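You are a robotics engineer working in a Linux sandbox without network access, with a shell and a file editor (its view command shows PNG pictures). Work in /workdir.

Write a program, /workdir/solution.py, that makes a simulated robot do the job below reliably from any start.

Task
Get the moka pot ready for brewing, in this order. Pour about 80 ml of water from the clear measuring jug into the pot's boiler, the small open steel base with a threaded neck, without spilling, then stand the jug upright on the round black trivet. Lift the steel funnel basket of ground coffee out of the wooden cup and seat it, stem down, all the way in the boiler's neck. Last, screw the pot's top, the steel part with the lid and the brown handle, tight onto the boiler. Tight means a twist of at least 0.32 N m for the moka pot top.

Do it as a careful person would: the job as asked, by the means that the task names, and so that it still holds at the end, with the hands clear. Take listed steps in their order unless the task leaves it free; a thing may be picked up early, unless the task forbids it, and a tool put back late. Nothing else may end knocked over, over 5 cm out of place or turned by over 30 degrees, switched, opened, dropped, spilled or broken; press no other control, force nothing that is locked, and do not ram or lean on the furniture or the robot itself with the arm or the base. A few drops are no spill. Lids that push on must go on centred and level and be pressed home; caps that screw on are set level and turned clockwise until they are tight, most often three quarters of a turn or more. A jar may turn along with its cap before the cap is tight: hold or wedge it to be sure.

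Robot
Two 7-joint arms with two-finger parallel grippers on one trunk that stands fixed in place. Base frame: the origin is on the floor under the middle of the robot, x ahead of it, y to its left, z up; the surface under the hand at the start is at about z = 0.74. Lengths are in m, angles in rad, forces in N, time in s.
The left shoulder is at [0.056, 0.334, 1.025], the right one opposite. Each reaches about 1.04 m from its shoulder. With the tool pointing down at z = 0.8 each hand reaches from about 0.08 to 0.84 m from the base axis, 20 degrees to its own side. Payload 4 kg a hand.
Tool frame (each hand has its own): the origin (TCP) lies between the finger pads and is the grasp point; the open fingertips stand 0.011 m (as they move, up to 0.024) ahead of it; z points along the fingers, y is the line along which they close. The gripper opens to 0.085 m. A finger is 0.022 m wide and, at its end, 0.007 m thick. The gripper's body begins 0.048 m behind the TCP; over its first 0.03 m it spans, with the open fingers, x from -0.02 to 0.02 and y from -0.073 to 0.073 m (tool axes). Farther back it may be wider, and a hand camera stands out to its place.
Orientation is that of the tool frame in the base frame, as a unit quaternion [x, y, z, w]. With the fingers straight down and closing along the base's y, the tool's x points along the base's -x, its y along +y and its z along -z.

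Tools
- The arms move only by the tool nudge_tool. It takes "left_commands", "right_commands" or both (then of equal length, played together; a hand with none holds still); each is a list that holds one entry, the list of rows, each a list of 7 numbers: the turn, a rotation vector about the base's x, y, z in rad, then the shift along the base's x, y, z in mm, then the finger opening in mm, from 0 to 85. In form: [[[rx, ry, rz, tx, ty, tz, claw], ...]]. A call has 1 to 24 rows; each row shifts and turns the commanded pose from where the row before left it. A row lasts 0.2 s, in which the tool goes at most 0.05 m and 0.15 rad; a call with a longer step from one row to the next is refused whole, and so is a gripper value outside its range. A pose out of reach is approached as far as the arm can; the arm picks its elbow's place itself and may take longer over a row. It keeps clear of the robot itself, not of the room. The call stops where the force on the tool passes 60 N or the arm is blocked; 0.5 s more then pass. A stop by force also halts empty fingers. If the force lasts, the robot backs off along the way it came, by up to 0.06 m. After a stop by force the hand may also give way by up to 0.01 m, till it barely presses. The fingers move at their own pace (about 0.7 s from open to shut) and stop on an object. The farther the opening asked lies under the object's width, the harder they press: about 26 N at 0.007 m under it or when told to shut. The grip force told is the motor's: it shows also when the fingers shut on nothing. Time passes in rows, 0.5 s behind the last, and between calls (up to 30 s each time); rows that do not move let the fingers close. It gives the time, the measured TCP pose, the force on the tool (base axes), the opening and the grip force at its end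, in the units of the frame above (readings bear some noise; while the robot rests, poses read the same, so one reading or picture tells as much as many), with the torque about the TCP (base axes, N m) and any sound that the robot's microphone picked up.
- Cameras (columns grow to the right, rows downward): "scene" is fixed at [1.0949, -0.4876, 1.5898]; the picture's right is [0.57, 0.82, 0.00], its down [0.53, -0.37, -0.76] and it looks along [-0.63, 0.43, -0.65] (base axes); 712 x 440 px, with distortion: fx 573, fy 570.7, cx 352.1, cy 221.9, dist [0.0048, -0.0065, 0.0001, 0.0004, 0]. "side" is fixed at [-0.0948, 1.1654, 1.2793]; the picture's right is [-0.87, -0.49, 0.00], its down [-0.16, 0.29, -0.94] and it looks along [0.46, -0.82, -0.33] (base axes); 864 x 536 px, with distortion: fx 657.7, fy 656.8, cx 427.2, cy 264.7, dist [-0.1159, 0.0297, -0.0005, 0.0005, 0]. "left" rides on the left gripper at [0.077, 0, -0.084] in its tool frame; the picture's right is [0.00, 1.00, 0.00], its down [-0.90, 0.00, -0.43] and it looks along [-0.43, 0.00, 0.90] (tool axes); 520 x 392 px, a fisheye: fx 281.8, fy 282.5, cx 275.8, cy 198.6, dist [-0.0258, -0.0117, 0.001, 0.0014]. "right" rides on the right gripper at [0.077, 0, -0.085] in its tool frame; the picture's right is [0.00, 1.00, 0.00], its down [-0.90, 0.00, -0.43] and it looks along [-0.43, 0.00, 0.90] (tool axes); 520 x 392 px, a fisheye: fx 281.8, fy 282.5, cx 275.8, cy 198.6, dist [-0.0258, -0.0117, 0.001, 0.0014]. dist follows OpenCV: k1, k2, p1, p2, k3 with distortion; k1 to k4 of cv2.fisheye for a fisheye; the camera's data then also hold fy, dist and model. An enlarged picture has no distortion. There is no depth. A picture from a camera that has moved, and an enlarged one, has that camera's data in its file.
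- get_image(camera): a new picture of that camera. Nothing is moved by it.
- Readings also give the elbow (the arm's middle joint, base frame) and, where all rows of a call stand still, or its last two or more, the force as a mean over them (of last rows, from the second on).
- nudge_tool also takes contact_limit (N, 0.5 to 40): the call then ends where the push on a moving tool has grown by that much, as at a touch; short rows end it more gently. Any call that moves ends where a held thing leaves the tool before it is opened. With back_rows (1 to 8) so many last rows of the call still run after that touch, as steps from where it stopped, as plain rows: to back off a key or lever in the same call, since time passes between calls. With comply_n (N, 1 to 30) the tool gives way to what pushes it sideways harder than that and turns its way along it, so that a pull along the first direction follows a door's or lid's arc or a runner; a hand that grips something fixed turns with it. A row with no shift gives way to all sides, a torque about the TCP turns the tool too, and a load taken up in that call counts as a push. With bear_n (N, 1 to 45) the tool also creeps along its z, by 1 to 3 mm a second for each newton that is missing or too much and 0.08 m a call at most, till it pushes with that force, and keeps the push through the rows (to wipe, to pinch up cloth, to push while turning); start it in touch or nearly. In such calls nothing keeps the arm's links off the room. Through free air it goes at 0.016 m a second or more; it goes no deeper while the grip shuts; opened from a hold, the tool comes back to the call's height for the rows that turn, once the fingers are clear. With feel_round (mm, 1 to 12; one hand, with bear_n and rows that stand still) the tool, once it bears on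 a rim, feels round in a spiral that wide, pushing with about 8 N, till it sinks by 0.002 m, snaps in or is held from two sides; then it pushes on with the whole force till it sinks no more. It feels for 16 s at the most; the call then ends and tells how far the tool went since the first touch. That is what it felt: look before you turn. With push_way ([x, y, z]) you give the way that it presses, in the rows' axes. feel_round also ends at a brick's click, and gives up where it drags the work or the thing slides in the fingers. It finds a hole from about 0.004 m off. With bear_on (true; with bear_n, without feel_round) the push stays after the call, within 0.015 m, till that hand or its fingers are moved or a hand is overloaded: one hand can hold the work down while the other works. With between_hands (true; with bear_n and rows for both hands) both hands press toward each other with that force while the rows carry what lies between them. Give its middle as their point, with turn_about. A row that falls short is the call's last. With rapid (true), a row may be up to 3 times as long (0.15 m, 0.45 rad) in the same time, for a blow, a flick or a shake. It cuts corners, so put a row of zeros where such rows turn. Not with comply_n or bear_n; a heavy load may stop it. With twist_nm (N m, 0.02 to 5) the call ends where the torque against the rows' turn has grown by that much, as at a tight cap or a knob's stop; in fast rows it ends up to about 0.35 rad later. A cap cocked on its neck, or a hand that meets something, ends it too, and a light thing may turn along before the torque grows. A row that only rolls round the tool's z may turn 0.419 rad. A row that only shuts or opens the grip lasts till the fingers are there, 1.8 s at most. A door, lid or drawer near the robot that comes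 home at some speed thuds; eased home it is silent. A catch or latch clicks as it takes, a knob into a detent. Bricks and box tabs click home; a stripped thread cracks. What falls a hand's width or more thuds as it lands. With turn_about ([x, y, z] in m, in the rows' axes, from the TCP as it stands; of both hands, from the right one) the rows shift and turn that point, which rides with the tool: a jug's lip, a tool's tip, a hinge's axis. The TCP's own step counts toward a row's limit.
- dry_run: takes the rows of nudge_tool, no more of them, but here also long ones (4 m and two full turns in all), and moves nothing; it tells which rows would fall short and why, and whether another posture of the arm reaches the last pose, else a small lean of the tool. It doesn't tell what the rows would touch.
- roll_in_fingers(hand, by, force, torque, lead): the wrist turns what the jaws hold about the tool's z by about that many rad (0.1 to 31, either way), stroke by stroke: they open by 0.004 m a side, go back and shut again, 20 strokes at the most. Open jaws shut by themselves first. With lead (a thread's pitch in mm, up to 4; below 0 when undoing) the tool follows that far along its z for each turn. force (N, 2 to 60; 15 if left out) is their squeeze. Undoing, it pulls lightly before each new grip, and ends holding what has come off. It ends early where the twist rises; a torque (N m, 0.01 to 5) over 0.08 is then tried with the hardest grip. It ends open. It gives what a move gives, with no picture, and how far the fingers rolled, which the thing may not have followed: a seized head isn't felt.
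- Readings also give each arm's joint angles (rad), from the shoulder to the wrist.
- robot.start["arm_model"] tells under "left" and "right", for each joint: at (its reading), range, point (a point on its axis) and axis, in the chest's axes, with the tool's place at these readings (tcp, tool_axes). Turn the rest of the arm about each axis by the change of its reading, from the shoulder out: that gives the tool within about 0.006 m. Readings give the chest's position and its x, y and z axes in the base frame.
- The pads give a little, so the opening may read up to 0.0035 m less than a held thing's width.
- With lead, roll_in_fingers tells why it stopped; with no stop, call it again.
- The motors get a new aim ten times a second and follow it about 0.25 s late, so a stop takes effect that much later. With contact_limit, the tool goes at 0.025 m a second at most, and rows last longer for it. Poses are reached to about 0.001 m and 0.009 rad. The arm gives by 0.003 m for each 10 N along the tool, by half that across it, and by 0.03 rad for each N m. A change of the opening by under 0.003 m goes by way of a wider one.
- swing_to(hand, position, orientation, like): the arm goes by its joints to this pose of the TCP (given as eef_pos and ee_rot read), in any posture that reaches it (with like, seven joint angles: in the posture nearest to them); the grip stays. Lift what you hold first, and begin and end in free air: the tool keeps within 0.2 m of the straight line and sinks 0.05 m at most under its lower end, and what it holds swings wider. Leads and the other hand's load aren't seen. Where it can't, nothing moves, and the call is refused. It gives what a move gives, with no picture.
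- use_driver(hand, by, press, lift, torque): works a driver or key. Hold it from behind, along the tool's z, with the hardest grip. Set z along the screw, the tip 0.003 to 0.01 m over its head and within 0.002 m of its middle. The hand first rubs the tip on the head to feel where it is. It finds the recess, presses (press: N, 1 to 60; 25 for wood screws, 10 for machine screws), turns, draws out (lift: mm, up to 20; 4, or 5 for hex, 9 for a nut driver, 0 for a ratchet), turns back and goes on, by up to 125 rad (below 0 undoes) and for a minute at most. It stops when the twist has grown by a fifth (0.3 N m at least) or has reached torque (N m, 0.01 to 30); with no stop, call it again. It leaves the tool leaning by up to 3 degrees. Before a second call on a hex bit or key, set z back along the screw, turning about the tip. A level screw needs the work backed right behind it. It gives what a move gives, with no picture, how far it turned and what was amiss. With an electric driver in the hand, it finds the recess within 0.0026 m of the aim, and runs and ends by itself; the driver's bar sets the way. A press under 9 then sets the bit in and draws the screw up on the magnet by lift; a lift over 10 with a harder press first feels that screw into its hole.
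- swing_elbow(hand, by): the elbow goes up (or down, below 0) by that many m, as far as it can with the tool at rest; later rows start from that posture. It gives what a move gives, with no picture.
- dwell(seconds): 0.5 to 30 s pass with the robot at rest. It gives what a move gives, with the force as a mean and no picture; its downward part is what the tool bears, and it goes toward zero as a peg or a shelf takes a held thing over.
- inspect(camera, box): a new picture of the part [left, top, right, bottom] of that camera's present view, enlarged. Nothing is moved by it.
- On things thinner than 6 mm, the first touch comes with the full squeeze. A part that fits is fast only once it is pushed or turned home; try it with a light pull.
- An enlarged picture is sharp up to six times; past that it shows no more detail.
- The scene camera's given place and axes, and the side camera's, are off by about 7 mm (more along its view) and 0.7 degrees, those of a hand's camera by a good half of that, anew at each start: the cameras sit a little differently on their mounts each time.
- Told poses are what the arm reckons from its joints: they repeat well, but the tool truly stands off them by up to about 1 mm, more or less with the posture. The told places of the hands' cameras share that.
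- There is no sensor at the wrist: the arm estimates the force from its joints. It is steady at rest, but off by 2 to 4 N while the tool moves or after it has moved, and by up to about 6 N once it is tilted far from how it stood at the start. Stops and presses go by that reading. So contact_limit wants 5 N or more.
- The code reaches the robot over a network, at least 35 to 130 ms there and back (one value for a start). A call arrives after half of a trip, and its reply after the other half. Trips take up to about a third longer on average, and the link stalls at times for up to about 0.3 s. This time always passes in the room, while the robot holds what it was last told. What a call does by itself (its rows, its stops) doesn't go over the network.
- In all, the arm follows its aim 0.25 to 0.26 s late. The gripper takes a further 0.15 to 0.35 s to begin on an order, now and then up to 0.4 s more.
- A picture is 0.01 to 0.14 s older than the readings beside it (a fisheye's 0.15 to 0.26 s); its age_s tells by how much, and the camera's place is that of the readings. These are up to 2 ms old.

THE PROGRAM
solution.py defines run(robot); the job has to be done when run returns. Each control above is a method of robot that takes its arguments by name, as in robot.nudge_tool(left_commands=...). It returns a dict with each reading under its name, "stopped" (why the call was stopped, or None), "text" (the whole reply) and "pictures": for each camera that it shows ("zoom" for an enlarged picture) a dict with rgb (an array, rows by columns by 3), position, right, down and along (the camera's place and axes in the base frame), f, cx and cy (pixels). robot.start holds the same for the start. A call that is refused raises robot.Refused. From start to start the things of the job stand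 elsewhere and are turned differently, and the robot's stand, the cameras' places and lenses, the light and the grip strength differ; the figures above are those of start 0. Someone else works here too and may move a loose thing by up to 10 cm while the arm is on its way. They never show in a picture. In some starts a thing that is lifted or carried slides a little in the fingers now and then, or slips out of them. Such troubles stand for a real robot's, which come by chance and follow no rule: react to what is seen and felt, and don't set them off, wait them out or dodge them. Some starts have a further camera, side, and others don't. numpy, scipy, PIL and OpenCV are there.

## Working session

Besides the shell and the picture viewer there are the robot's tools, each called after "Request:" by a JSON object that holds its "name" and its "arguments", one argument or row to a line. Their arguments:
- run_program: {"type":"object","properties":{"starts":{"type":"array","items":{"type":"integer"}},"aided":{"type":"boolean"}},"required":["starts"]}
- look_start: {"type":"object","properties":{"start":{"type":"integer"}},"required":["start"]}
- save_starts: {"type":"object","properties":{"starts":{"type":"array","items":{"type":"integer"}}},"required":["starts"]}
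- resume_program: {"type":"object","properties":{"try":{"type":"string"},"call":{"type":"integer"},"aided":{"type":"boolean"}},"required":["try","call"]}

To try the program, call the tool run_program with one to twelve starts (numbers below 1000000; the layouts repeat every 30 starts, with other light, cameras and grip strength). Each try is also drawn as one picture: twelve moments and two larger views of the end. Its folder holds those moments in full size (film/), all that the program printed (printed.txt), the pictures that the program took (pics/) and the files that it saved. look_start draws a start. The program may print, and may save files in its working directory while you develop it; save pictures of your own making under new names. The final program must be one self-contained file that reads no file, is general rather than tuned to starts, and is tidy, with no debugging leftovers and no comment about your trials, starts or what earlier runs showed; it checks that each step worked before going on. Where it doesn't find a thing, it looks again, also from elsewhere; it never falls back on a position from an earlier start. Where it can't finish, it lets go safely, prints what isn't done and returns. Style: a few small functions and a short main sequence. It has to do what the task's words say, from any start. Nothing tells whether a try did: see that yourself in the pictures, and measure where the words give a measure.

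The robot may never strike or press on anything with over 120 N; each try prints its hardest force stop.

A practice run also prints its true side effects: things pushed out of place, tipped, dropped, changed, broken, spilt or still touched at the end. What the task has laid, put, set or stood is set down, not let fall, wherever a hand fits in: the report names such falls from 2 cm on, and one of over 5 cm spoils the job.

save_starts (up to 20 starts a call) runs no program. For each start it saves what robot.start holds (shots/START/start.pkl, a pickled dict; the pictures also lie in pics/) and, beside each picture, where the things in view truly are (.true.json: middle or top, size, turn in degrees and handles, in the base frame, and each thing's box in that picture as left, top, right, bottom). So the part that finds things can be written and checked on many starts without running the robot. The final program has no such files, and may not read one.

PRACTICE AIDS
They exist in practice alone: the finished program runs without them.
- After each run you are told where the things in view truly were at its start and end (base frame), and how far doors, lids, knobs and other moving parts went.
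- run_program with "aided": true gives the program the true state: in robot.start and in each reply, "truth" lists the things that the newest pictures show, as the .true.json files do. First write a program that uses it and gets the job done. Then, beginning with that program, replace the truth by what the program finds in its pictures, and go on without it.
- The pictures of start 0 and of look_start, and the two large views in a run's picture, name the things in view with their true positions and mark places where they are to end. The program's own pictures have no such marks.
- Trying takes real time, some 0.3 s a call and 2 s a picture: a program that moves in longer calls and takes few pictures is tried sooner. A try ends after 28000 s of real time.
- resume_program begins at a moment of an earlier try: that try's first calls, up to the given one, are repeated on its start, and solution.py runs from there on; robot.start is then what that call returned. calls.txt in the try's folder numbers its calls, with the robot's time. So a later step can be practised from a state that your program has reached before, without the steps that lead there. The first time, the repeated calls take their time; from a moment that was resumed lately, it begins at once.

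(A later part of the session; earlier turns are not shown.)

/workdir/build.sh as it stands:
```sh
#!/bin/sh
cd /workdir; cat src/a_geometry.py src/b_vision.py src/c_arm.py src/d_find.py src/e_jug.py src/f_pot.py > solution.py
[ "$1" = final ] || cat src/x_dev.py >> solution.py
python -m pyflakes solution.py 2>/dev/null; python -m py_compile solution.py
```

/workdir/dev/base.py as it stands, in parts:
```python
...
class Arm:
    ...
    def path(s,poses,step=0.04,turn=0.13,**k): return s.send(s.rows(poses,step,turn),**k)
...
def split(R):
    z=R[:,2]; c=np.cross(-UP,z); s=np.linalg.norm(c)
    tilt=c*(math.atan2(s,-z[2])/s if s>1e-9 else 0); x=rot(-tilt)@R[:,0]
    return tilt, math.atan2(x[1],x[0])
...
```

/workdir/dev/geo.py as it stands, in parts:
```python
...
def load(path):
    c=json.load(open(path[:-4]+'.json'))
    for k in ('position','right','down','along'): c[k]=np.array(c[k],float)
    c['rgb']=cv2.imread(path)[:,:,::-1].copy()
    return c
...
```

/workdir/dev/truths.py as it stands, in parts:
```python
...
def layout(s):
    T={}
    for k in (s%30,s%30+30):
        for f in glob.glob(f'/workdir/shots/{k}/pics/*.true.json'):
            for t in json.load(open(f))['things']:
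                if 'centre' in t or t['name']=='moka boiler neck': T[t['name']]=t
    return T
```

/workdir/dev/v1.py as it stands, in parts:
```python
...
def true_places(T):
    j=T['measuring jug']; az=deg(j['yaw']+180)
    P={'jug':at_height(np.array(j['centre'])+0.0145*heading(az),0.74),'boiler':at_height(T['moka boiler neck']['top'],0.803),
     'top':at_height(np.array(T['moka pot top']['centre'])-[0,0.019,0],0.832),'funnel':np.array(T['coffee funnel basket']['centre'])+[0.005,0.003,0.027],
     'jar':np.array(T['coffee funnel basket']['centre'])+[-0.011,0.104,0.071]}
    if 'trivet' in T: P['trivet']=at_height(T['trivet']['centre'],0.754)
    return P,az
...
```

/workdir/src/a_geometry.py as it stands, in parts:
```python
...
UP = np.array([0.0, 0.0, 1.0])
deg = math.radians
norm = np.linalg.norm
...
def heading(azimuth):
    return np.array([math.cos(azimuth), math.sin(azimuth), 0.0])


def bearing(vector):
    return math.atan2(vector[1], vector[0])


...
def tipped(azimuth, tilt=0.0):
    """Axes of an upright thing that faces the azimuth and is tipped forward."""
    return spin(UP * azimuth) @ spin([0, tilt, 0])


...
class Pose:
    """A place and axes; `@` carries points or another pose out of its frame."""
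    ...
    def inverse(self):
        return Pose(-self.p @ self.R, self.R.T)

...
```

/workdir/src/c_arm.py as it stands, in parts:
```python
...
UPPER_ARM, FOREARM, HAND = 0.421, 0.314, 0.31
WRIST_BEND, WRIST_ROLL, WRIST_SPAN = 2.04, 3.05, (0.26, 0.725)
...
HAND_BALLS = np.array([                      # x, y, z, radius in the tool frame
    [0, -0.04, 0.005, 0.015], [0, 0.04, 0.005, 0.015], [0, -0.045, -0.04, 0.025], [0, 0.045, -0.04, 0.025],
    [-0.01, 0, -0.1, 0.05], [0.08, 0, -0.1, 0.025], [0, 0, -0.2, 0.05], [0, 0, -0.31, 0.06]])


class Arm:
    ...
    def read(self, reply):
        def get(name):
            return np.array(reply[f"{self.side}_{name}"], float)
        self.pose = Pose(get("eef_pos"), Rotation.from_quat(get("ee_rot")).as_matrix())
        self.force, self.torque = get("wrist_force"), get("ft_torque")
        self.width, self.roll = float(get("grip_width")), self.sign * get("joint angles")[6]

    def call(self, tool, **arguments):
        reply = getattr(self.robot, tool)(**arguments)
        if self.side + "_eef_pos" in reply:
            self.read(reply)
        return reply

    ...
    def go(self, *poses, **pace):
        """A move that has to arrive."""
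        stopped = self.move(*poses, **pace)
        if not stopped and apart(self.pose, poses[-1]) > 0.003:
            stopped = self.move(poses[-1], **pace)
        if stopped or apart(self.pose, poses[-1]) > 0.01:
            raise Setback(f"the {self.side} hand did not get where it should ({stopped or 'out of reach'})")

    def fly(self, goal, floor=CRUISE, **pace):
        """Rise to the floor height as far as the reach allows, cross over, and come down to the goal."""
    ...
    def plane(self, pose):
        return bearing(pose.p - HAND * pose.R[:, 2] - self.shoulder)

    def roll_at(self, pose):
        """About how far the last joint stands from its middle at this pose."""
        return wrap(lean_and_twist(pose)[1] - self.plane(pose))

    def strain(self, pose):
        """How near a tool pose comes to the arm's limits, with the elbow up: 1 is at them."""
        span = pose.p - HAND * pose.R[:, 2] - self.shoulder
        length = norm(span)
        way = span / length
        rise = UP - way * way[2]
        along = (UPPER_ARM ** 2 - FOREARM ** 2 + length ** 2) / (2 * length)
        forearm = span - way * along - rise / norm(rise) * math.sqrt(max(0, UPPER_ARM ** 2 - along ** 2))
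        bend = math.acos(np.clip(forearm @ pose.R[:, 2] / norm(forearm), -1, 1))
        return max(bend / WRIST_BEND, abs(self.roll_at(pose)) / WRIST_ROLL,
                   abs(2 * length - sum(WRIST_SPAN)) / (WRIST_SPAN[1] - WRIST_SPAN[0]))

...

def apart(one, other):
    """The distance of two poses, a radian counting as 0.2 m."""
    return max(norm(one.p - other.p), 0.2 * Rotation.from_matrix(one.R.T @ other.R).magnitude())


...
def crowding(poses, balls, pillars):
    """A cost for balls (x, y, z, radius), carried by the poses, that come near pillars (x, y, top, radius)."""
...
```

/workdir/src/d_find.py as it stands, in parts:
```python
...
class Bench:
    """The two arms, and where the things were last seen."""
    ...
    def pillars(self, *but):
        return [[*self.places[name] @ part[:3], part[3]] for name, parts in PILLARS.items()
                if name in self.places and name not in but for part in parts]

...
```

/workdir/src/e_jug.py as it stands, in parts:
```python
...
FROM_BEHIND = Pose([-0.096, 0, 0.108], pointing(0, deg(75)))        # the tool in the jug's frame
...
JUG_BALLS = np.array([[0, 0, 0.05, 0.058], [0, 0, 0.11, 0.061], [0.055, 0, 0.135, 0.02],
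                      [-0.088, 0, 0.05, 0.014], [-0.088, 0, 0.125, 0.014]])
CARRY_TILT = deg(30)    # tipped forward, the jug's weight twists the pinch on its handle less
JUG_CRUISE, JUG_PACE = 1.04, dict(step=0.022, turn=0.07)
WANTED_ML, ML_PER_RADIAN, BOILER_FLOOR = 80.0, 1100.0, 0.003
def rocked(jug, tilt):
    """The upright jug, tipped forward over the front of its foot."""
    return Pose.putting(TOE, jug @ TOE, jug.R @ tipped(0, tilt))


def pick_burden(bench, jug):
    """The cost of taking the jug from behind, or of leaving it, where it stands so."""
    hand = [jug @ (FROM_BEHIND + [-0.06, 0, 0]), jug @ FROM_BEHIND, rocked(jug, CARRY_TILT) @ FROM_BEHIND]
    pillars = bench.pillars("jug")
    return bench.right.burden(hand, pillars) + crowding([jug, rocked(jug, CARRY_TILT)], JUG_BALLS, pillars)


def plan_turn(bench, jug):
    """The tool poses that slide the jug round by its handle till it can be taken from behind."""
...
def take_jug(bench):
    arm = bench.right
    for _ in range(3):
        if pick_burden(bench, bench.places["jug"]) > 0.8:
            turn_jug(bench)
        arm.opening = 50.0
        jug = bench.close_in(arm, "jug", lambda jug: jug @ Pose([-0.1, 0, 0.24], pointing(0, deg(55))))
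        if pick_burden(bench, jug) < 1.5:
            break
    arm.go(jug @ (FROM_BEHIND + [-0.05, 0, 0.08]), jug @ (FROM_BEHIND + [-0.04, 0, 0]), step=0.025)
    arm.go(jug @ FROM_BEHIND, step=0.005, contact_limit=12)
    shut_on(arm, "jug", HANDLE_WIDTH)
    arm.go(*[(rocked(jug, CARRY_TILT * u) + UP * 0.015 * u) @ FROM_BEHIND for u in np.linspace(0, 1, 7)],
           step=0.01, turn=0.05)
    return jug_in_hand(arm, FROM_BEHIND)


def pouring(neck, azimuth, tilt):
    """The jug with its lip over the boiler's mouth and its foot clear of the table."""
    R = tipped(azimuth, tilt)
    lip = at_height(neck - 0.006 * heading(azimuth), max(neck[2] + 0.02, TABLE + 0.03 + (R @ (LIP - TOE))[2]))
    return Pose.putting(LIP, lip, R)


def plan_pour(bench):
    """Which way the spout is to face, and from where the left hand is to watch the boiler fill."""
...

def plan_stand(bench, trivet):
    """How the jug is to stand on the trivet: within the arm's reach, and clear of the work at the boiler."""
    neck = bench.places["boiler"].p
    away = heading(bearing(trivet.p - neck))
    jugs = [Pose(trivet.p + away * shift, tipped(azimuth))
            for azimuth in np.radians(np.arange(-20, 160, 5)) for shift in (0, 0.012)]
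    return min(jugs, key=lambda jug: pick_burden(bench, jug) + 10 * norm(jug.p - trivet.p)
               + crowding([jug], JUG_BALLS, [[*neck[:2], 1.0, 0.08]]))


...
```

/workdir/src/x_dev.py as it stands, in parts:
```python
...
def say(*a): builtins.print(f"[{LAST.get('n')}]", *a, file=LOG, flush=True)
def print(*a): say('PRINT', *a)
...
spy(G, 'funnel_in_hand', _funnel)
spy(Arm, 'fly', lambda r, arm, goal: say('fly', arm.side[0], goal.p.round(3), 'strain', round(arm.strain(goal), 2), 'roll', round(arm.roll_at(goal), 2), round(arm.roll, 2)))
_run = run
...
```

```bash
cd /workdir; cat $(ls -d runs/* | tail -1)/log.txt | tail -n +9
```

```text
[14] spy failed fly TypeError('<lambda>() takes 3 positional arguments but 4 were given')
[16] fly l [0.306 0.184 0.952] strain 0.74 roll -2.25 -2.53
[18] fly l [0.332 0.143 1.117] strain 0.71 roll -1.53 -1.58
[20] fly l [0.342 0.148 0.97 ] strain 0.54 roll -0.1 0.02
[22] fly l [0.228 0.2   1.094] strain 0.69 roll 1.45 1.34
[24] fly l [ 0.363 -0.007  0.952] strain 0.66 roll 2.03 2.26
[26] fly l [0.261 0.087 0.997] strain 0.53 roll 1.11 1.31
[27] mount [-1.6  4.   0.7] [0.02 0.18 0.05] 0.3
[28] confirm l boiler True [0.8, 0.8, 0.8] err [-0.9  0.6 -0. ] 0 [0.317 0.077]
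[29] spy failed fly TypeError('<lambda>() takes 3 positional arguments but 4 were given')
[30] fly r [0.221 0.045 0.952] strain 0.7 roll -2.12 -2.6
[32] fly r [0.255 0.079 1.117] strain 0.71 roll -1.39 -1.72
[34] fly r [0.216 0.082 0.952] strain 0.37 roll -0.26 -1.11
[36] fly r [ 0.22  -0.034  1.094] strain 0.63 roll 1.28 0.13
[38] fly r [0.397 0.139 0.952] strain 0.74 roll 1.97 1.29
[40] fly r [0.325 0.021 0.997] strain 0.45 roll 0.98 -0.04
[41] mount [ 4.4 -1.3  2.6] [ 0.09  0.03 -0.09] 0.4
[42] confirm r boiler True [0.74, 0.83, 0.78] err [-0.4  0.7 -0. ] 0 [0.318 0.077]
[43] fly r [ 0.417 -0.146  1.046] strain 0.61 roll -0.68 -1.22
[44] confirm r jug True [0.79, 0.89, 0.95] err [-0.8  0.5 -0.6] -10 [ 0.391 -0.148]
[45] fly r [ 0.304 -0.132  0.924] strain 0.53 roll -0.7 -1.36
[52] fly r [ 0.357 -0.211  0.98 ] strain 0.65 roll 1.98 0.44
[53] confirm r jug True [0.58, 0.74, 0.76] err [-0.7  1.   1.7] 87 [ 0.359 -0.112]
[58] jug in hand NEW 0.61 sag 0.3 [-2.8 -0.1  1.2] tilt 30.5 true 31 lip err [-0.3  3.8  0.9]
[59] fly l [0.301 0.269 0.996] strain 0.74 roll -2.25 -1.03
[60] fly r [ 0.34  -0.174  0.98 ] strain 0.61 roll 1.85 0.64
[61] jug in hand NEW 0.42 sag 0.4 [-5.6  1.8  2.7] tilt 30.3 true 31 lip err [ 0.2  4.8 -2.1]
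[62] confirm l boiler True [0.7] err [-1.   2.1 -0. ] 0 [0.317 0.078]
[64] jug in hand NEW 0.74 sag 0.8 [-2.5  0.3  0.6] tilt 42.1 true 43 lip err [-0.1  3.3  0.3]
[66]   ml 0.0 0.91
[67] jug in hand same 0.72 sag 0.8 [-2.5  0.3  0.6] tilt 45.9 true 46 lip err [-0.4  2.2 -0.7]
[69]   ml 0.0 0.91
[70] jug in hand same 0.71 sag 0.8 [-2.5  0.3  0.6] tilt 47.5 true 48 lip err [-0.2  2.7 -0.4]
[72]   ml 0.0 0.91
[73] jug in hand same 0.64 sag 0.8 [-2.5  0.3  0.6] tilt 49.1 true 50 lip err [ 0.1  3.1 -0. ]
[75]   ml 0.0 0.91
[76] jug in hand same 0.69 sag 0.8 [-2.5  0.3  0.6] tilt 50.7 true 51 lip err [-2.2  2.8 -0.9]
[78]   ml 0.0 0.91
[79] jug in hand same 0.72 sag 0.8 [-2.5  0.3  0.6] tilt 51.8 true 52 lip err [ 0.4  2.4 -1.1]
[81]   ml 0.0 0.91
[82] jug in hand same 0.7 sag 0.8 [-2.5  0.3  0.6] tilt 53.3 true 54 lip err [-0.3  2.7 -0. ]
[84]   ml 0.0 0.91
[85] jug in hand same 0.65 sag 0.8 [-2.5  0.3  0.6] tilt 55.1 true 56 lip err [-1.2  3.2 -0.3]
[87]   ml 0.0 0.91
[88] jug in hand same 0.62 sag 0.8 [-2.5  0.3  0.6] tilt 56.5 true 57 lip err [-0.1  3.  -0.9]
[90]   ml 0.0 0.9
[91] jug in hand same 0.62 sag 0.8 [-2.5  0.3  0.6] tilt 58.4 true 59 lip err [ 0.1  2.1 -0. ]
[93]   ml 0.0 0.85
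[94] jug in hand same 0.6 sag 0.8 [-2.5  0.3  0.6] tilt 59.2 true 60 lip err [ 0.2  3.1 -0.1]
[96]   ml 0.0 0.77
[97] jug in hand same 0.6 sag 0.8 [-2.5  0.3  0.6] tilt 61.0 true 62 lip err [-0.4  2.8 -0.1]
[99]   ml 38.1 0.7
[101]   ml 50.8 0.73
[103]   ml 60.8 0.7
[105]   ml 68.1 0.72
[107]   ml 69.9 0.7
[108] jug in hand same 0.62 sag 0.8 [-2.5  0.3  0.6] tilt 62.7 true 63 lip err [-2.1  2.7 -1.7]
[110]   ml 77.2 0.69
[113]   ml 80.8 0.73
[113] PRINT water in the boiler: 80.80490464298316
[114] spy failed fly TypeError('<lambda>() takes 3 positional arguments but 4 were given')
[115] confirm l trivet True [0.78] err [-1.1  0.8  0. ] 0 [0.316 0.405]
[118] Traceback (most recent call last):
  File "solution.py", line 978, in run
    try: _run(robot)
         ~~~~^^^^^^^
  File "solution.py", line 911, in run
    stand_jug(bench, pour(bench, take_jug(bench)))
    ~~~~~~~~~^^^^^^^^^^^^^^^^^^^^^^^^^^^^^^^^^^^^^
  File "solution.py", line 769, in stand_jug
    right.fly((rocked(jug, CARRY_TILT) + (0.12 * UP - 0.1 * jug.R[:, 0])) @ hold, floor=JUG_CRUISE, **JUG_PACE)
    ~~~~~~~~~^^^^^^^^^^^^^^^^^^^^^^^^^^^^^^^^^^^^^^^^^^^^^^^^^^^^^^^^^^^^^^^^^^^^^^^^^^^^^^^^^^^^^^^^^^^^^^^^^^
  File "solution.py", line 956, in _w
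    r = f(*a, **k)
  File "solution.py", line 350, in fly
    self.go(*between, goal, **pace)
    ~~~~~~~^^^^^^^^^^^^^^^^^^^^^^^^
  File "solution.py", line 336, in go
    raise Setback(f"the {self.side} hand did not get where it should ({stopped or 'out of reach'})")
<run_path>.Setback: the right hand did not get where it should (out of reach)
```

View /workdir/runs/018_start4/film.png

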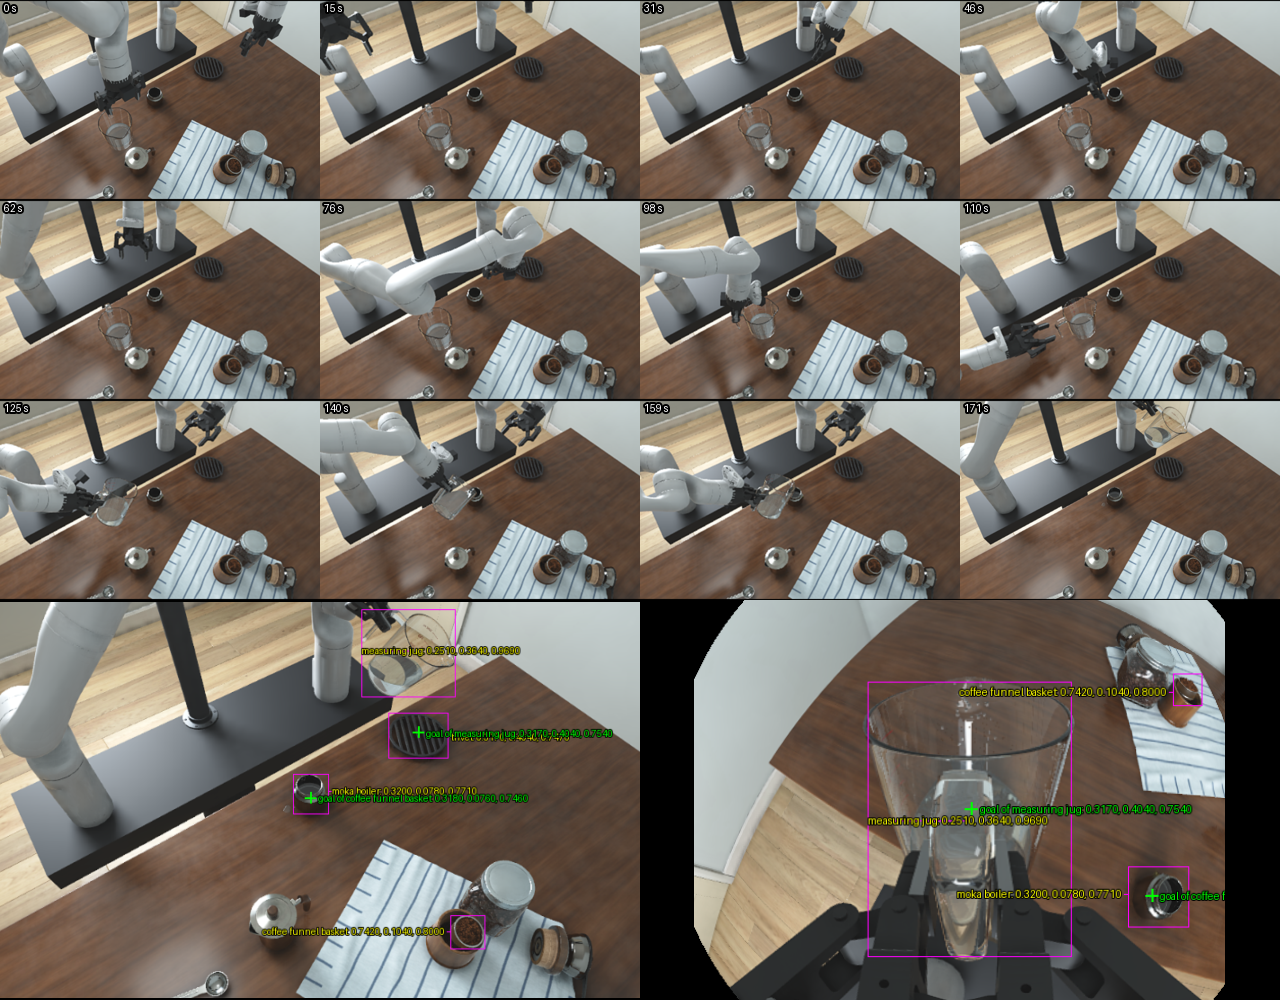

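```bash
cd /workdir && python - <<'EOF'
import pickle, numpy as np
np.set_printoptions(precision=3,suppress=True)
s=pickle.load(open('shots/0/start.pkl','rb'))
for side in ('right','left'):
    m=s['arm_model'][side]
    print(side, {k:v for k,v in m.items() if k!='joints'} if isinstance(m,dict) else m)
    for j in m.get('joints',[]): print('  ',j)
EOF
cat dev/geo.py | head -50; cat dev/truths.py
```

```text
right {'at': [0.25517, 0.4222, -0.46321, 1.40866, 0.1878, 1.3549, 2.41955], 'range': [[-3.05433, 3.05433], [-2.19911, 2.19911], [-3.05433, 3.05433], [0.03491, 2.53073], [-3.05433, 3.05433], [-2.04204, 2.04204], [-3.05433, 3.05433]], 'point': [[0.06, -0.33, -0.1284], [0.0614, -0.3352, 0.0], [0.1464, -0.3196, 0.1919], [0.2258, -0.293, 0.385], [0.3745, -0.1534, 0.3415], [0.4519, -0.0848, 0.3187], [0.4517, -0.0846, 0.1513]], 'axis': [[0.0, 0.0, 1.0], [-0.2523, 0.9676, 0.0], [-0.3964, -0.1034, -0.9122], [-0.6201, 0.7629, 0.183], [-0.7321, -0.6465, 0.2145], [-0.6618, 0.7497, 0.0008], [0.0007, -0.0004, 1.0]], 'slides': [False, False, False, False, False, False, False], 'tcp': [0.4516, -0.0845, 0.0092], 'tool_axes': [[-1.0, -0.0012, 0.0007], [-0.0012, 1.0, 0.0005], [-0.0007, 0.0004, -1.0]]}
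left {'at': [-0.76812, 0.52046, -1.38352, 1.49121, 0.51086, 1.54689, 2.54085], 'range': [[-3.05433, 3.05433], [-2.19911, 2.19911], [-3.05433, 3.05433], [0.03491, 2.53073], [-3.05433, 3.05433], [-2.04204, 2.04204], [-3.05433, 3.05433]], 'point': [[0.06, 0.33, -0.1284], [0.0563, 0.3339, 0.0], [0.1271, 0.4111, 0.1825], [0.1992, 0.4792, 0.3682], [0.368, 0.3568, 0.3664], [0.4553, 0.2967, 0.364], [0.4553, 0.2966, 0.1965]], 'axis': [[0.0, 0.0, -1.0], [-0.6947, 0.7193, 0.0], [0.3577, 0.3455, 0.8676], [0.4838, 0.7261, -0.4886], [0.8247, -0.5651, -0.0233], [0.5653, 0.8249, 0.0002], [0.0006, -0.0002, -1.0]], 'slides': [False, False, False, False, False, False, False], 'tcp': [0.4554, 0.2966, 0.0545], 'tool_axes': [[-1.0, 0.0, -0.0006], [0.0, 1.0, -0.0002], [0.0006, -0.0002, -1.0]]}
import json, cv2, numpy as np
from scipy.spatial.transform import Rotation as Rot
def load(path):
    c=json.load(open(path[:-4]+'.json'))
    for k in ('position','right','down','along'): c[k]=np.array(c[k],float)
    c['rgb']=cv2.imread(path)[:,:,::-1].copy()
    return c
def axes(c):
    M=np.array([c['right'],c['down'],c['along']]); u,_,v=np.linalg.svd(M); return u@v
def project(c,P):
    q=(np.asarray(P,float)-c['position'])@axes(c).T
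    x,y,z=q[...,0],q[...,1],q[...,2]
    m=c.get('model')
    if m=='fisheye':
        r=np.hypot(x,y)+1e-12; t=np.arctan2(r,z); k=c['dist']; t2=t*t
        s=t*(1+t2*(k[0]+t2*(k[1]+t2*(k[2]+t2*k[3]))))/r
        a,b=x*s,y*s
    else:
        a,b=x/z,y/z
        if m=='radial':
            k1,k2,p1,p2,k3=c['dist']; r2=a*a+b*b; s=1+r2*(k1+r2*(k2+r2*k3))
            a,b=a*s+2*p1*a*b+p2*(r2+2*a*a), b*s+p1*(r2+2*b*b)+2*p2*a*b
    return np.stack([c['cx']+c['f']*a,c['cy']+c.get('fy',c['f'])*b],-1)
def rect(c,o,ex,ey,xr,yr,res,grid=0.01):
    xs=np.arange(xr[0],xr[1],res); ys=np.arange(yr[1],yr[0],-res)
    P=np.array(o)+xs[None,:,None]*np.array(ex)+ys[:,None,None]*np.array(ey)
    uv=project(c,P).astype(np.float32)
    im=cv2.remap(c['rgb'],uv[...,0],uv[...,1],cv2.INTER_CUBIC)[:,:,::-1].copy()
    if grid:
        ov=im.copy()
        for x in np.arange(np.ceil(xr[0]/grid),xr[1]/grid)*grid:
            u=int(round((x-xr[0])/res)); cv2.line(ov,(u,0),(u,im.shape[0]),(0,255,0),1); cv2.putText(im,f'{x*1000:.0f}',(u+2,12),0,0.4,(0,255,255),1); cv2.putText(ov,f'{x*1000:.0f}',(u+2,12),0,0.4,(0,255,255),1)
        for y in np.arange(np.ceil(yr[0]/grid),yr[1]/grid)*grid:
            v=int(round((yr[1]-y)/res)); cv2.line(ov,(0,v),(im.shape[1],v),(0,255,0),1); cv2.putText(im,f'{y*1000:.0f}',(2,v-2),0,0.4,(0,255,255),1); cv2.putText(ov,f'{y*1000:.0f}',(2,v-2),0,0.4,(0,255,255),1)
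        im=cv2.addWeighted(im,0.7,ov,0.3,0)
    return im
import json,glob,numpy as np
def layout(s):
    T={}
    for k in (s%30,s%30+30):
        for f in glob.glob(f'/workdir/shots/{k}/pics/*.true.json'):
            for t in json.load(open(f))['things']:
                if 'centre' in t or t['name']=='moka boiler neck': T[t['name']]=t
    return T
```

```bash
cd /workdir && python - <<'EOF'
s=open('src/c_arm.py').read()
s=s.replace('''[0, 0, -0.31, 0.06]])
''','''[0, 0, -0.31, 0.06]])
TRUNK = [[0, 0, 2, 0.06], [0.06, 0.33, 1.2, 0.08], [0.06, -0.33, 1.2, 0.08]]      # x, y, top, radius
''')
s=s.replace('''        self.force, self.torque = get("wrist_force"), get("ft_torque")
''','''        self.force, self.torque, self.elbow = get("wrist_force"), get("ft_torque"), get("elbow")
''')
s=s.replace('''        self.go(*between, goal, **pace)
''','''        self.go(*between, goal, **pace)
        self.raise_elbow()

    def raise_elbow(self):
        sunk = self.high_elbow(self.pose)[2] - self.elbow[2]
        if sunk > 0.02:
            self.call("swing_elbow", hand=self.side, by=float(sunk))
''')
old=s[s.index('    def strain(self'):s.index('def apart')]
new='''    def high_elbow(self, pose):
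        span = wrist(pose) - self.shoulder
        way = span / norm(span)
        rise = UP - way * way[2]
        along = (UPPER_ARM ** 2 - FOREARM ** 2 + span @ span) / (2 * norm(span))
        return self.shoulder + way * along + rise / norm(rise) * math.sqrt(max(0, UPPER_ARM ** 2 - along ** 2))

    def strain(self, pose):
        """How near a tool pose comes to the arm's limits, with the elbow up: 1 is at them."""
        forearm, span = wrist(pose) - self.high_elbow(pose), norm(wrist(pose) - self.shoulder)
        bend = math.acos(np.clip(forearm @ pose.R[:, 2] / norm(forearm), -1, 1))
        return max(bend / WRIST_BEND, abs(self.roll_at(pose)) / WRIST_ROLL,
                   abs(2 * span - sum(WRIST_SPAN)) / (WRIST_SPAN[1] - WRIST_SPAN[0]))

    def burden(self, poses, pillars=()):
        """A cost of tool poses for nearing the arm's limits or bringing the hand near the pillars."""
        strain = max(map(self.strain, poses))
        return 0.2 * strain + (max(0, strain - 0.75) / 0.2) ** 2 + crowding(poses, HAND_BALLS, [*pillars, *TRUNK])


def wrist(pose):
    return pose.p - HAND * pose.R[:, 2]


'''
s=s.replace(old,new).replace("bearing(pose.p - HAND * pose.R[:, 2] - self.shoulder)","bearing(wrist(pose) - self.shoulder)")
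open('src/c_arm.py','w').write(s)
s=open('src/e_jug.py').read()
s=s.replace("jug @ (FROM_BEHIND + [-0.06, 0, 0]), jug @ FROM_BEHIND, rocked","jug @ (FROM_BEHIND + [-0.06, 0, 0]), jug @ FROM_BEHIND, rocked")
s=s.replace('''    return min(jugs, key=lambda jug: pick_burden(bench, jug) + 10 * norm(jug.p - trivet.p)
''','''    return min(jugs, key=lambda jug: pick_burden(bench, jug) + 20 * norm(jug.p - trivet.p)
               + bench.right.burden([waiting(jug) @ FROM_BEHIND])
''')
s=s.replace('''def plan_stand(''','''def waiting(jug):
    """Where the carried jug waits, short of its place and out of the other camera's way."""
    return rocked(jug, CARRY_TILT) + (0.12 * UP - 0.1 * jug.R[:, 0])


def plan_stand(''')
s=s.replace("right.fly((rocked(jug, CARRY_TILT) + (0.12 * UP - 0.1 * jug.R[:, 0])) @ hold,","right.fly(waiting(jug) @ hold,")
s=s.replace('pick_burden(bench, bench.places["jug"]) > 0.8','pick_burden(bench, bench.places["jug"]) > 1.0').replace("pick_burden(bench, jug) < 1.5","pick_burden(bench, jug) < 1.7")
open('src/e_jug.py','w').write(s)
s=open('src/x_dev.py').read()
s=s.replace("lambda r, arm, goal: say('fly'","lambda r, arm, goal, *a: say('fly'").replace("round(arm.roll, 2)))","round(arm.roll, 2), 'elbow', round(arm.high_elbow(goal)[2] - arm.elbow[2], 3)))")
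open('src/x_dev.py','w').write(s)
EOF
./build.sh
cat > dev/plans.py <<'EOF'
"""Offline check of the planners on all 30 layouts."""
import sys,pickle,time; sys.path.insert(0,'dev')
exec(''.join(open(f'src/{f}.py').read() for f in 'a_geometry b_vision c_arm d_find e_jug f_pot'.split()))
from truths import layout
from v1 import true_places
np.set_printoptions(precision=3,suppress=True,linewidth=200)
class R: pass
def bench_for(s):
    r=R(); r.start=pickle.load(open(f'shots/{s}/start.pkl','rb')); b=Bench(r)
    T=layout(s); P,az=true_places(T)
    b.places={k:Pose(v) for k,v in P.items()}; b.places['jug']=Pose(P['jug'],tipped(az)); b.places['top']=Pose(P['top'],tipped(deg(90)))
    return b
if __name__=='__main__':
  for s in range(30):
    b=bench_for(s); t=time.time(); jug=b.places['jug']; line=f'{s:2d} jug {jug.p[:2]} az {math.degrees(bearing(jug.R[:,0])):5.0f} pick {pick_burden(b,jug):6.1f}'
    if pick_burden(b,jug)>1.0:
        hand=plan_turn(b,jug); end=hand[-1]@(jug.inverse()@hand[0]).inverse()
        line+=f' turn->{math.degrees(bearing(end.R[:,0])):4.0f} shift {norm(end.p-jug.p):.2f} cost {b.right.burden(hand,b.pillars("jug")):.1f} strain {max(map(b.right.strain,hand)):.2f} pick {pick_burden(b,end):.1f}'
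    else: line+=' '*52
    az,watch=plan_pour(b); neck=b.places['boiler'].p
    hands=[pouring(neck,az,deg(k))@FROM_BEHIND for k in (30,50,70)]
    line+=f' | pour {math.degrees(az):4.0f} {b.right.burden(hands,b.pillars("jug","boiler")):.1f} watch {b.left.burden([watch],b.pillars("jug","boiler")):.1f}'
    if 'trivet' in b.places:
        j=plan_stand(b,b.places['trivet']); line+=f' | stand {math.degrees(bearing(j.R[:,0])):4.0f} {pick_burden(b,j):.1f} {b.right.burden([waiting(j)@FROM_BEHIND]):.1f} gap {norm((j.p-neck)[:2]):.2f}'
    print(line,f'{time.time()-t:.1f}s')
EOF
python dev/plans.py
```

```text
 0 jug [ 0.49  -0.352] az    14 pick   20.4 turn->  40 shift 0.00 cost 0.1 strain 0.50 pick 0.2 | pour   90 0.1 watch 0.1 | stand   55 0.1 0.1 gap 0.21 0.3s
 1 jug [ 0.399 -0.355] az    80 pick    0.4                                                     | pour   90 0.2 watch 0.1 0.0s
 2 jug [ 0.458 -0.146] az     8 pick   25.7 turn->  70 shift 0.00 cost 0.1 strain 0.51 pick 0.1 | pour   90 0.1 watch 0.1 | stand   90 0.1 0.1 gap 0.16 0.1s
 3 jug [ 0.355 -0.273] az    91 pick    0.3                                                     | pour   90 0.1 watch 0.1 | stand   90 0.1 0.1 gap 0.23 0.1s
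 4 jug [ 0.392 -0.149] az   -10 pick   38.5 turn->  90 shift 0.05 cost 0.1 strain 0.46 pick 0.1 | pour  100 0.1 watch 0.1 | stand   70 0.1 0.0 gap 0.33 0.2s
 5 jug [ 0.334 -0.55 ] az    -3 pick    3.8 turn->  20 shift 0.00 cost 0.1 strain 0.52 pick 0.2 | pour   85 0.1 watch 0.1 | stand   70 0.1 0.1 gap 0.47 0.2s
 6 jug [ 0.396 -0.449] az   156 pick   11.0 turn->  50 shift 0.00 cost 0.1 strain 0.63 pick 0.2 | pour   90 0.1 watch 0.1 | stand  100 0.1 0.1 gap 0.26 0.2s
 7 jug [ 0.37  -0.299] az   112 pick    1.4 turn->  70 shift 0.00 cost 0.1 strain 0.65 pick 0.2 | pour   95 0.1 watch 0.1 0.2s
 8 jug [ 0.377 -0.218] az   -39 pick   27.0 turn->  80 shift 0.00 cost 0.1 strain 0.57 pick 0.2 | pour   95 0.1 watch 0.1 | stand   90 0.1 0.1 gap 0.32 0.2s
 9 jug [ 0.366 -0.193] az   -33 pick   36.2 turn->  90 shift 0.00 cost 0.1 strain 0.57 pick 0.2 | pour   95 0.1 watch 0.1 | stand   95 0.1 0.1 gap 0.23 0.1s
10 jug [ 0.345 -0.407] az  -133 pick   27.2 turn->  50 shift 0.00 cost 0.1 strain 0.72 pick 0.2 | pour   95 0.2 watch 0.1 0.2s
11 jug [ 0.386 -0.138] az   -30 pick   26.2 turn->  90 shift 0.00 cost 0.1 strain 0.46 pick 0.1 | pour  100 0.1 watch 0.1 | stand   65 0.1 0.1 gap 0.38 0.2s
12 jug [ 0.488 -0.378] az     5 pick   45.8 turn->  40 shift 0.00 cost 0.1 strain 0.50 pick 0.1 | pour   95 0.1 watch 0.1 | stand   60 0.1 0.0 gap 0.29 0.1s
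13 jug [ 0.478 -0.444] az   126 pick   15.1 turn->  50 shift 0.00 cost 0.1 strain 0.65 pick 0.1 | pour   90 0.1 watch 0.1 | stand  100 0.1 0.1 gap 0.19 0.1s
14 jug [ 0.371 -0.269] az   115 pick    1.3 turn->  80 shift 0.00 cost 0.1 strain 0.62 pick 0.2 | pour   90 0.1 watch 0.1 0.1s
15 jug [ 0.435 -0.459] az  -155 pick    8.5 turn->  50 shift 0.00 cost 0.1 strain 0.63 pick 0.2 | pour   90 0.1 watch 0.1 | stand   95 0.1 0.1 gap 0.31 0.1s
16 jug [ 0.477 -0.328] az    -2 pick   57.9 turn->  50 shift 0.00 cost 0.1 strain 0.49 pick 0.1 | pour   80 0.1 watch 0.1 | stand   55 0.4 0.1 gap 0.36 0.1s
17 jug [ 0.382 -0.26 ] az   173 pick   22.4 turn->  90 shift 0.00 cost 0.1 strain 0.58 pick 0.3 | pour   90 0.1 watch 0.1 0.2s
18 jug [ 0.323 -0.381] az  -103 pick    1.0                                                     | pour   90 0.1 watch 0.1 | stand   95 0.1 0.1 gap 0.35 0.1s
19 jug [ 0.391 -0.496] az   -51 pick    7.5 turn->  30 shift 0.00 cost 0.1 strain 0.46 pick 0.1 | pour   90 0.1 watch 0.1 | stand   90 0.1 0.1 gap 0.33 0.2s
20 jug [ 0.398 -0.275] az   170 pick    8.9 turn->  80 shift 0.00 cost 0.1 strain 0.62 pick 0.2 | pour   90 0.1 watch 0.1 | stand   70 0.1 0.0 gap 0.47 0.2s
21 jug [ 0.349 -0.31 ] az  -172 pick   19.1 turn->  70 shift 0.00 cost 0.1 strain 0.73 pick 0.2 | pour   90 0.1 watch 0.1 | stand   70 0.1 0.0 gap 0.40 0.1s
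22 jug [ 0.368 -0.4  ] az  -136 pick    8.1 turn->  50 shift 0.00 cost 0.1 strain 0.67 pick 0.2 | pour   95 0.1 watch 0.2 | stand   55 0.1 0.1 gap 0.28 0.1s
23 jug [ 0.461 -0.43 ] az   100 pick    5.5 turn->  50 shift 0.00 cost 0.1 strain 0.65 pick 0.1 | pour   90 0.1 watch 0.1 | stand   60 0.1 0.0 gap 0.31 0.1s
24 jug [ 0.374 -0.209] az   -20 pick   28.3 turn->  80 shift 0.00 cost 0.1 strain 0.57 pick 0.2 | pour   90 0.1 watch 0.1 | stand   55 0.1 0.0 gap 0.18 0.1s
25 jug [ 0.378 -0.454] az   158 pick    9.3 turn->  50 shift 0.00 cost 0.1 strain 0.62 pick 0.2 | pour   90 0.1 watch 0.1 | stand    0 0.1 0.1 gap 0.26 0.1s
26 jug [ 0.404 -0.364] az    -3 pick   56.8 turn->  60 shift 0.00 cost 0.1 strain 0.53 pick 0.2 | pour  100 0.1 watch 0.2 | stand   65 0.1 0.1 gap 0.39 0.1s
27 jug [ 0.42  -0.364] az  -137 pick   11.5 turn->  60 shift 0.00 cost 0.1 strain 0.65 pick 0.2 | pour   90 0.1 watch 0.1 | stand   90 0.1 0.1 gap 0.31 0.1s
28 jug [ 0.419 -0.442] az    39 pick    0.1                                                     | pour   90 0.1 watch 0.1 | stand   65 0.1 0.1 gap 0.26 0.0s
29 jug [ 0.421 -0.228] az  -158 pick   38.9 turn->  80 shift 0.00 cost 0.1 strain 0.66 pick 0.1 | pour   90 0.1 watch 0.2 0.1s
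```

```bash
cd /workdir && python - <<'EOF'
s=open('src/e_jug.py').read()
s=s.replace("JUG_CRUISE, JUG_PACE = 1.04,","JUG_CRUISE, JUG_PACE = 1.065,")
s=s.replace('''    return bench.right.burden(hand, pillars) + crowding([jug, rocked(jug, CARRY_TILT)], JUG_BALLS, pillars)''',
'''    backward = max(0, -jug.R[:, 0] @ heading(deg(70)))
    return (bench.right.burden(hand, pillars) + crowding([jug, rocked(jug, CARRY_TILT)], JUG_BALLS, pillars)
            + 5 * backward)''')
s=s.replace('pick_burden(bench, bench.places["jug"]) > 1.0','pick_burden(bench, bench.places["jug"]) > 0.7')
open('src/e_jug.py','w').write(s)
EOF
./build.sh
```

```text
(no output)
```

Request:
{"name": "run_program", "arguments": {
  "starts": [4],
  "aided": true
}}

```text
start 4: the program ran to its end; ended at 236 s after 183 calls; force stops 0; side effects: moka basket is still touched; picture: runs/019_start4/film.png
truly, at the start (base frame, m): measuring jug middle [0.378, -0.146, 0.812], turned 171.0 degrees; moka boiler middle [0.32, 0.078, 0.771], turned 41.0 degrees; trivet top [0.317, 0.404, 0.754], turned 149.0 degrees; coffee funnel basket middle [0.742, 0.104, 0.8], turned -33.0 degrees; moka boiler neck top [0.318, 0.076, 0.746], turned 168.0 degrees; moka pot lid middle [0.53, -0.15, 0.836], turned to -0.0 degrees (shut 0.0, open 112.0); moka pot top middle [0.53, -0.131, 0.787], turned -90.0 degrees; jar lid middle [0.731, 0.208, 0.863], turned 8.0 degrees; trivet middle [0.317, 0.404, 0.747], turned 149.0 degrees; steel measuring spoon middle [0.537, -0.332, 0.743], turned 75.0 degrees; coffee bean jar middle [0.731, 0.208, 0.805], turned 8.0 degrees; tall tumbler middle [0.71, -0.31, 0.798], turned -90.0 degrees; wooden grounds cup middle [0.737, 0.101, 0.778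], turned -70.0 degrees
truly, at the end (base frame, m): measuring jug middle [0.309, 0.387, 0.827], turned -110.0 degrees; moka boiler middle [0.32, 0.078, 0.771], turned 41.0 degrees; trivet top [0.317, 0.404, 0.754], turned 149.0 degrees; coffee funnel basket middle [0.423, 0.009, 0.975], turned 48.0 degrees; moka boiler neck top [0.318, 0.076, 0.746], turned 168.0 degrees; moka pot lid middle [0.53, -0.15, 0.836], turned to -0.0 degrees (shut 0.0, open 112.0); moka pot top middle [0.53, -0.131, 0.787], turned -90.0 degrees; jar lid middle [0.731, 0.208, 0.863], turned 8.0 degrees; wooden grounds cup middle [0.737, 0.101, 0.779], turned -70.0 degrees; steel measuring spoon middle [0.537, -0.332, 0.743], turned 75.0 degrees; coffee bean jar middle [0.731, 0.208, 0.805], turned 8.0 degrees
truly, parts that move: moka pot lid turns from 0 (shut) to 112 (open) degrees: -0 at the start, -0 to -0 on the way, -0 at the end; frother switch slides from 0 (shut) to 8 (open) mm: 0 at the start, 0 to 0 on the way, 0 at the end; mill crank turns from 0 (shut) to 360 (open) degrees: -0 at the start, -0 to -0 on the way, -0 at the end
CRASH 0.025, turn=0.08)
  File "solution.py", line 544, in close_in
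    if self.refind(arm, name) < 0.02 and apart(arm.pose, lookout) < 0.02:
       ~~~~~~~~~~~^^^^^^^^^^^
  File "solution.py", line 536, in refind
    raise Setback(f"lost sight of the {name}")
<run_path>.Setback: lost sight of the boiler
```

```bash
cd /workdir; cat $(ls -d runs/* | tail -1)/log.txt | tail -n +9 | grep -v "ml 0.0\|hand same"
```

```text
[14] fly r [ 0.36 -0.6   1.18] strain 0.77 roll 1.35 1.46 elbow 0.002
[16] fly l [0.259 0.136 0.965] strain 0.54 roll -1.65 -1.65 elbow 0.0
[18] fly l [0.203 0.143 1.096] strain 0.56 roll -0.84 -0.72 elbow 0.004
[20] fly l [0.365 0.158 0.96 ] strain 0.41 roll -0.28 -0.4 elbow -0.001
[22] fly l [0.27  0.242 1.084] strain 0.62 roll 0.76 0.92 elbow 0.005
[24] fly l [0.362 0.061 0.976] strain 0.58 roll 1.78 1.81 elbow -0.0
[26] fly l [0.302 0.087 1.004] strain 0.5 roll 0.8 0.86 elbow -0.0
[27] mount [-1.4  4.4  1.3] [-0.01  0.18 -0.13] 0.3
[28] confirm l boiler True [0.75, 0.75, 0.72] err [-0.6  0.7 -0. ] 0 [0.317 0.077]
[30] fly l [0.36 0.6  1.18] strain 0.77 roll -1.35 -1.22 elbow 0.003
[31] fly r [ 0.267 -0.     0.958] strain 0.56 roll -1.7 -1.88 elbow 0.005
[33] fly r [ 0.256 -0.048  1.091] strain 0.46 roll -1.19 -0.89 elbow 0.008
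[35] fly r [0.216 0.082 0.952] strain 0.37 roll -0.26 -0.73 elbow 0.007
[37] fly r [ 0.162 -0.034  1.068] strain 0.51 roll 0.94 1.27 elbow 0.007
[39] fly r [0.329 0.139 0.972] strain 0.56 roll 1.72 1.36 elbow 0.018
[41] fly r [0.284 0.021 0.994] strain 0.39 roll 0.8 0.76 elbow 0.001
[42] mount [5.1 0.7 2.5] [ 0.31 -0.07 -0.33] 0.5
[43] confirm r boiler True [0.83, 0.81, 0.75] err [-0.5 -0.5 -0. ] 0 [0.317 0.075]
[44] fly r [ 0.361 -0.137  1.044] strain 0.49 roll -1.06 -1.23 elbow 0.001
[45] confirm r jug True [0.73, 0.87, 0.92] err [-1.   0.6 -2.3] -9 [ 0.391 -0.148]
[46] fly r [ 0.304 -0.133  0.922] strain 0.53 roll -0.68 -0.74 elbow 0.002
[53] fly r [ 0.356 -0.212  0.98 ] strain 0.65 roll 1.98 2.42 elbow 0.01
[54] confirm r jug True [0.57, 0.71, 0.74] err [ 0.  -1.7  1.1] 88 [ 0.358 -0.114]
[61] fly l [0.318 0.268 0.996] strain 0.74 roll -2.25 -2.64 elbow 0.004
[62] fly r [ 0.361 -0.171  0.978] strain 0.62 roll 1.9 2.1 elbow 0.017
[63] jug in hand NEW 0.35 sag 0.1 [-7.1  2.   3.6] tilt 30.2 true 31 lip err [ 1.8  4.1 -3.2]
[64] confirm l boiler True [0.65] err [-0.9  2.9 -0. ] 0 [0.317 0.079]
[66] jug in hand NEW 0.6 sag 1.3 [ 0.8 -0.8 -1.5] tilt 42.9 true 43 lip err [-1.3 -0.7  3.2]
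[75] jug in hand NEW 0.67 sag -0.0 [-4.1 -0.   1.9] tilt 47.7 true 49 lip err [-0.5  1.6  0.2]
[104]   ml 75.4 0.67
[109]   ml 97.1 0.72
[109] PRINT water in the boiler: 97.14746962695727
[110] fly l [0.36 0.6  1.18] strain 0.77 roll -1.35 -1.34 elbow -0.0
[111] confirm l trivet True [0.79] err [-1.6  1.   0. ] 0 [0.315 0.405]
[113] fly r [0.273 0.288 1.045] strain 0.14 roll -0.02 -0.12 elbow -0.001
[115] confirm l trivet True [0.81] err [-1.4  0.6  0. ] 0 [0.316 0.405]
[116] fly r [0.307 0.382 0.955] strain 0.29 roll -0.02 -0.14 elbow -0.002
[123] confirm r jug True [0.51, 0.74, 0.82] err [-0.3 -0.6  0.5] 70 [0.314 0.4  ]
[124] fly r [0.72  0.075 0.933] strain 0.2 roll 0.42 -0.2 elbow 0.02
[125] confirm r funnel True [0.53, 0.82] err [-2.2 -2.1  3.6] -1 [0.745 0.105]
[127] confirm r jar False [0.73] err [-2.2 -3.1  0. ]  [0.729 0.205]
[128] confirm r jar False [0.63] err [ 133.8 -151.1    0. ]  [0.865 0.057]
[129] confirm r jar False [0.59] err [  97.8 -115.1    0. ]  [0.829 0.093]
[133] funnel in hand 0.78 [-5.6  0.6 16.2] [ 0.929 -0.021 -0.37 ] tilt 11.6 true 12 err [-2.4 -2.6  1.5]
[135] funnel in hand 0.77 [-6.8  0.4 17.1] [ 0.921 -0.011 -0.389] tilt 10.4 true 12 err [-1.  -1.8 -0.6]
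[138] fly r [0.345 0.001 0.916] strain 0.62 roll 1.75 2.74 elbow 0.004
[139] confirm r boiler False [0.17] err [-0.9  2.9 -0. ]  [0.317 0.079]
[141] confirm r boiler False [0.2] err [-104.9  118.9   -0. ]  [0.213 0.195]
[142] confirm r boiler False [0.18] err [-40.9 -41.1  -0. ]  [0.277 0.035]
[143] confirm r boiler False [0.18] err [-104.9   78.9   -0. ]  [0.213 0.155]
[146] confirm r boiler False [0.27] err [-96.9 -61.1  -0. ]  [0.221 0.015]
[147] confirm r boiler False [0.18] err [-120.9   58.9   -0. ]  [0.197 0.135]
[148] confirm r boiler False [0.21] err [-120.9  122.9   -0. ]  [0.197 0.199]
[151] confirm r boiler False [0.27] err [-96.9  18.9  -0. ]  [0.221 0.095]
[152] confirm r boiler False [0.19] err [-120.9  138.9   -0. ]  [0.197 0.215]
[153] confirm r boiler True [0.56] err [ 1.1 -2.3 -0. ] 0 [0.319 0.074]
[154] fly r [ 0.347 -0.004  0.916] strain 0.62 roll 1.76 2.74 elbow 0.003
[155] confirm r boiler False [0.22] err [ 1.1 -2.3 -0. ]  [0.319 0.074]
[157] confirm r boiler False [0.25] err [  1.1 -42.3  -0. ]  [0.319 0.034]
[158] confirm r boiler False [0.19] err [-102.9   97.7   -0. ]  [0.215 0.174]
[159] confirm r boiler False [0.19] err [-102.9  137.7   -0. ]  [0.215 0.214]
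[162] confirm r boiler False [0.28] err [-94.9 -70.3  -0. ]  [0.223 0.006]
[163] confirm r boiler False [0.22] err [-118.9  117.7   -0. ]  [0.199 0.194]
[164] confirm r boiler False [0.21] err [-118.9   53.7   -0. ]  [0.199 0.13 ]
[167] confirm r boiler False [0.26] err [-94.9   9.7  -0. ]  [0.223 0.086]
[168] confirm r boiler False [0.2] err [-118.9  133.7   -0. ]  [0.199 0.21 ]
[169] confirm r boiler False [0.23] err [ 13.1 133.7  -0. ]  [0.331 0.21 ]
[172] confirm r boiler False [0.24] err [ -94.9 -142.3   -0. ]  [ 0.223 -0.066]
[173] confirm r boiler False [0.24] err [-122.9  101.7   -0. ]  [0.195 0.178]
[174] confirm r boiler False [0.2] err [-118.9  -26.3   -0. ]  [0.199 0.05 ]
[177] confirm r boiler False [0.22] err [-110.9 -106.3   -0. ]  [ 0.207 -0.03 ]
[178] confirm r boiler False [0.25] err [-138.9  121.7   -0. ]  [0.179 0.198]
[181] confirm r boiler False [0.3] err [ -70.9 -138.3   -0. ]  [ 0.247 -0.062]
[182] confirm r boiler False [0.22] err [-94.9 125.7  -0. ]  [0.223 0.202]
[183] confirm r boiler False [0.31] err [85.1 -6.3 -0. ]  [0.403 0.07 ]
[183] Traceback (most recent call last):
  File "solution.py", line 1000, in run
    try: _run(robot)
         ~~~~^^^^^^^
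  File "solution.py", line 934, in run
    seat_funnel(bench)
    ~~~~~~~~~~~^^^^^^^
  File "solution.py", line 852, in seat_funnel
    neck = bench.close_in(arm, "boiler", lambda neck: levelled(
        held, neck.p + UP * 0.1 - 0.07 * heading(azimuth_at(neck)), azimuth_at(neck)), step=0.025, turn=0.08)
  File "solution.py", line 544, in close_in
    if self.refind(arm, name) < 0.02 and apart(arm.pose, lookout) < 0.02:
       ~~~~~~~~~~~^^^^^^^^^^^
  File "solution.py", line 536, in refind
    raise Setback(f"lost sight of the {name}")
<run_path>.Setback: lost sight of the boiler
```

```bash
cd /workdir && sed -n '/^\[9[0-9]\]/,/^\[110\]/p' runs/019_start4/log.txt; python dev/show.py 019 5 320 95-109 114-141 153
```

```text
[90] jug in hand same 0.56 sag -0.0 [-4.1 -0.   1.9] tilt 56.4 true 58 lip err [0.2 3.2 0.3]
[92]   ml 0.0 0.9
[93] jug in hand same 0.57 sag -0.0 [-4.1 -0.   1.9] tilt 58.2 true 59 lip err [-0.6  2.4 -0.8]
[95]   ml 0.0 0.82
[96] jug in hand same 0.54 sag -0.0 [-4.1 -0.   1.9] tilt 59.5 true 61 lip err [-0.2  3.   0.6]
[98]   ml 0.0 0.74
[99] jug in hand same 0.61 sag -0.0 [-4.1 -0.   1.9] tilt 61.0 true 62 lip err [ 0.1  2.7 -0.4]
[101]   ml 0.0 0.72
[102] jug in hand same 0.56 sag -0.0 [-4.1 -0.   1.9] tilt 62.5 true 64 lip err [-0.7  2.4  0.3]
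[104]   ml 75.4 0.67
[106]   ml 0.0 0.68
[109]   ml 97.1 0.72
[109] PRINT water in the boiler: 97.14746962695727
[110] fly l [0.36 0.6  1.18] strain 0.77 roll -1.35 -1.34 elbow -0.0
24
```

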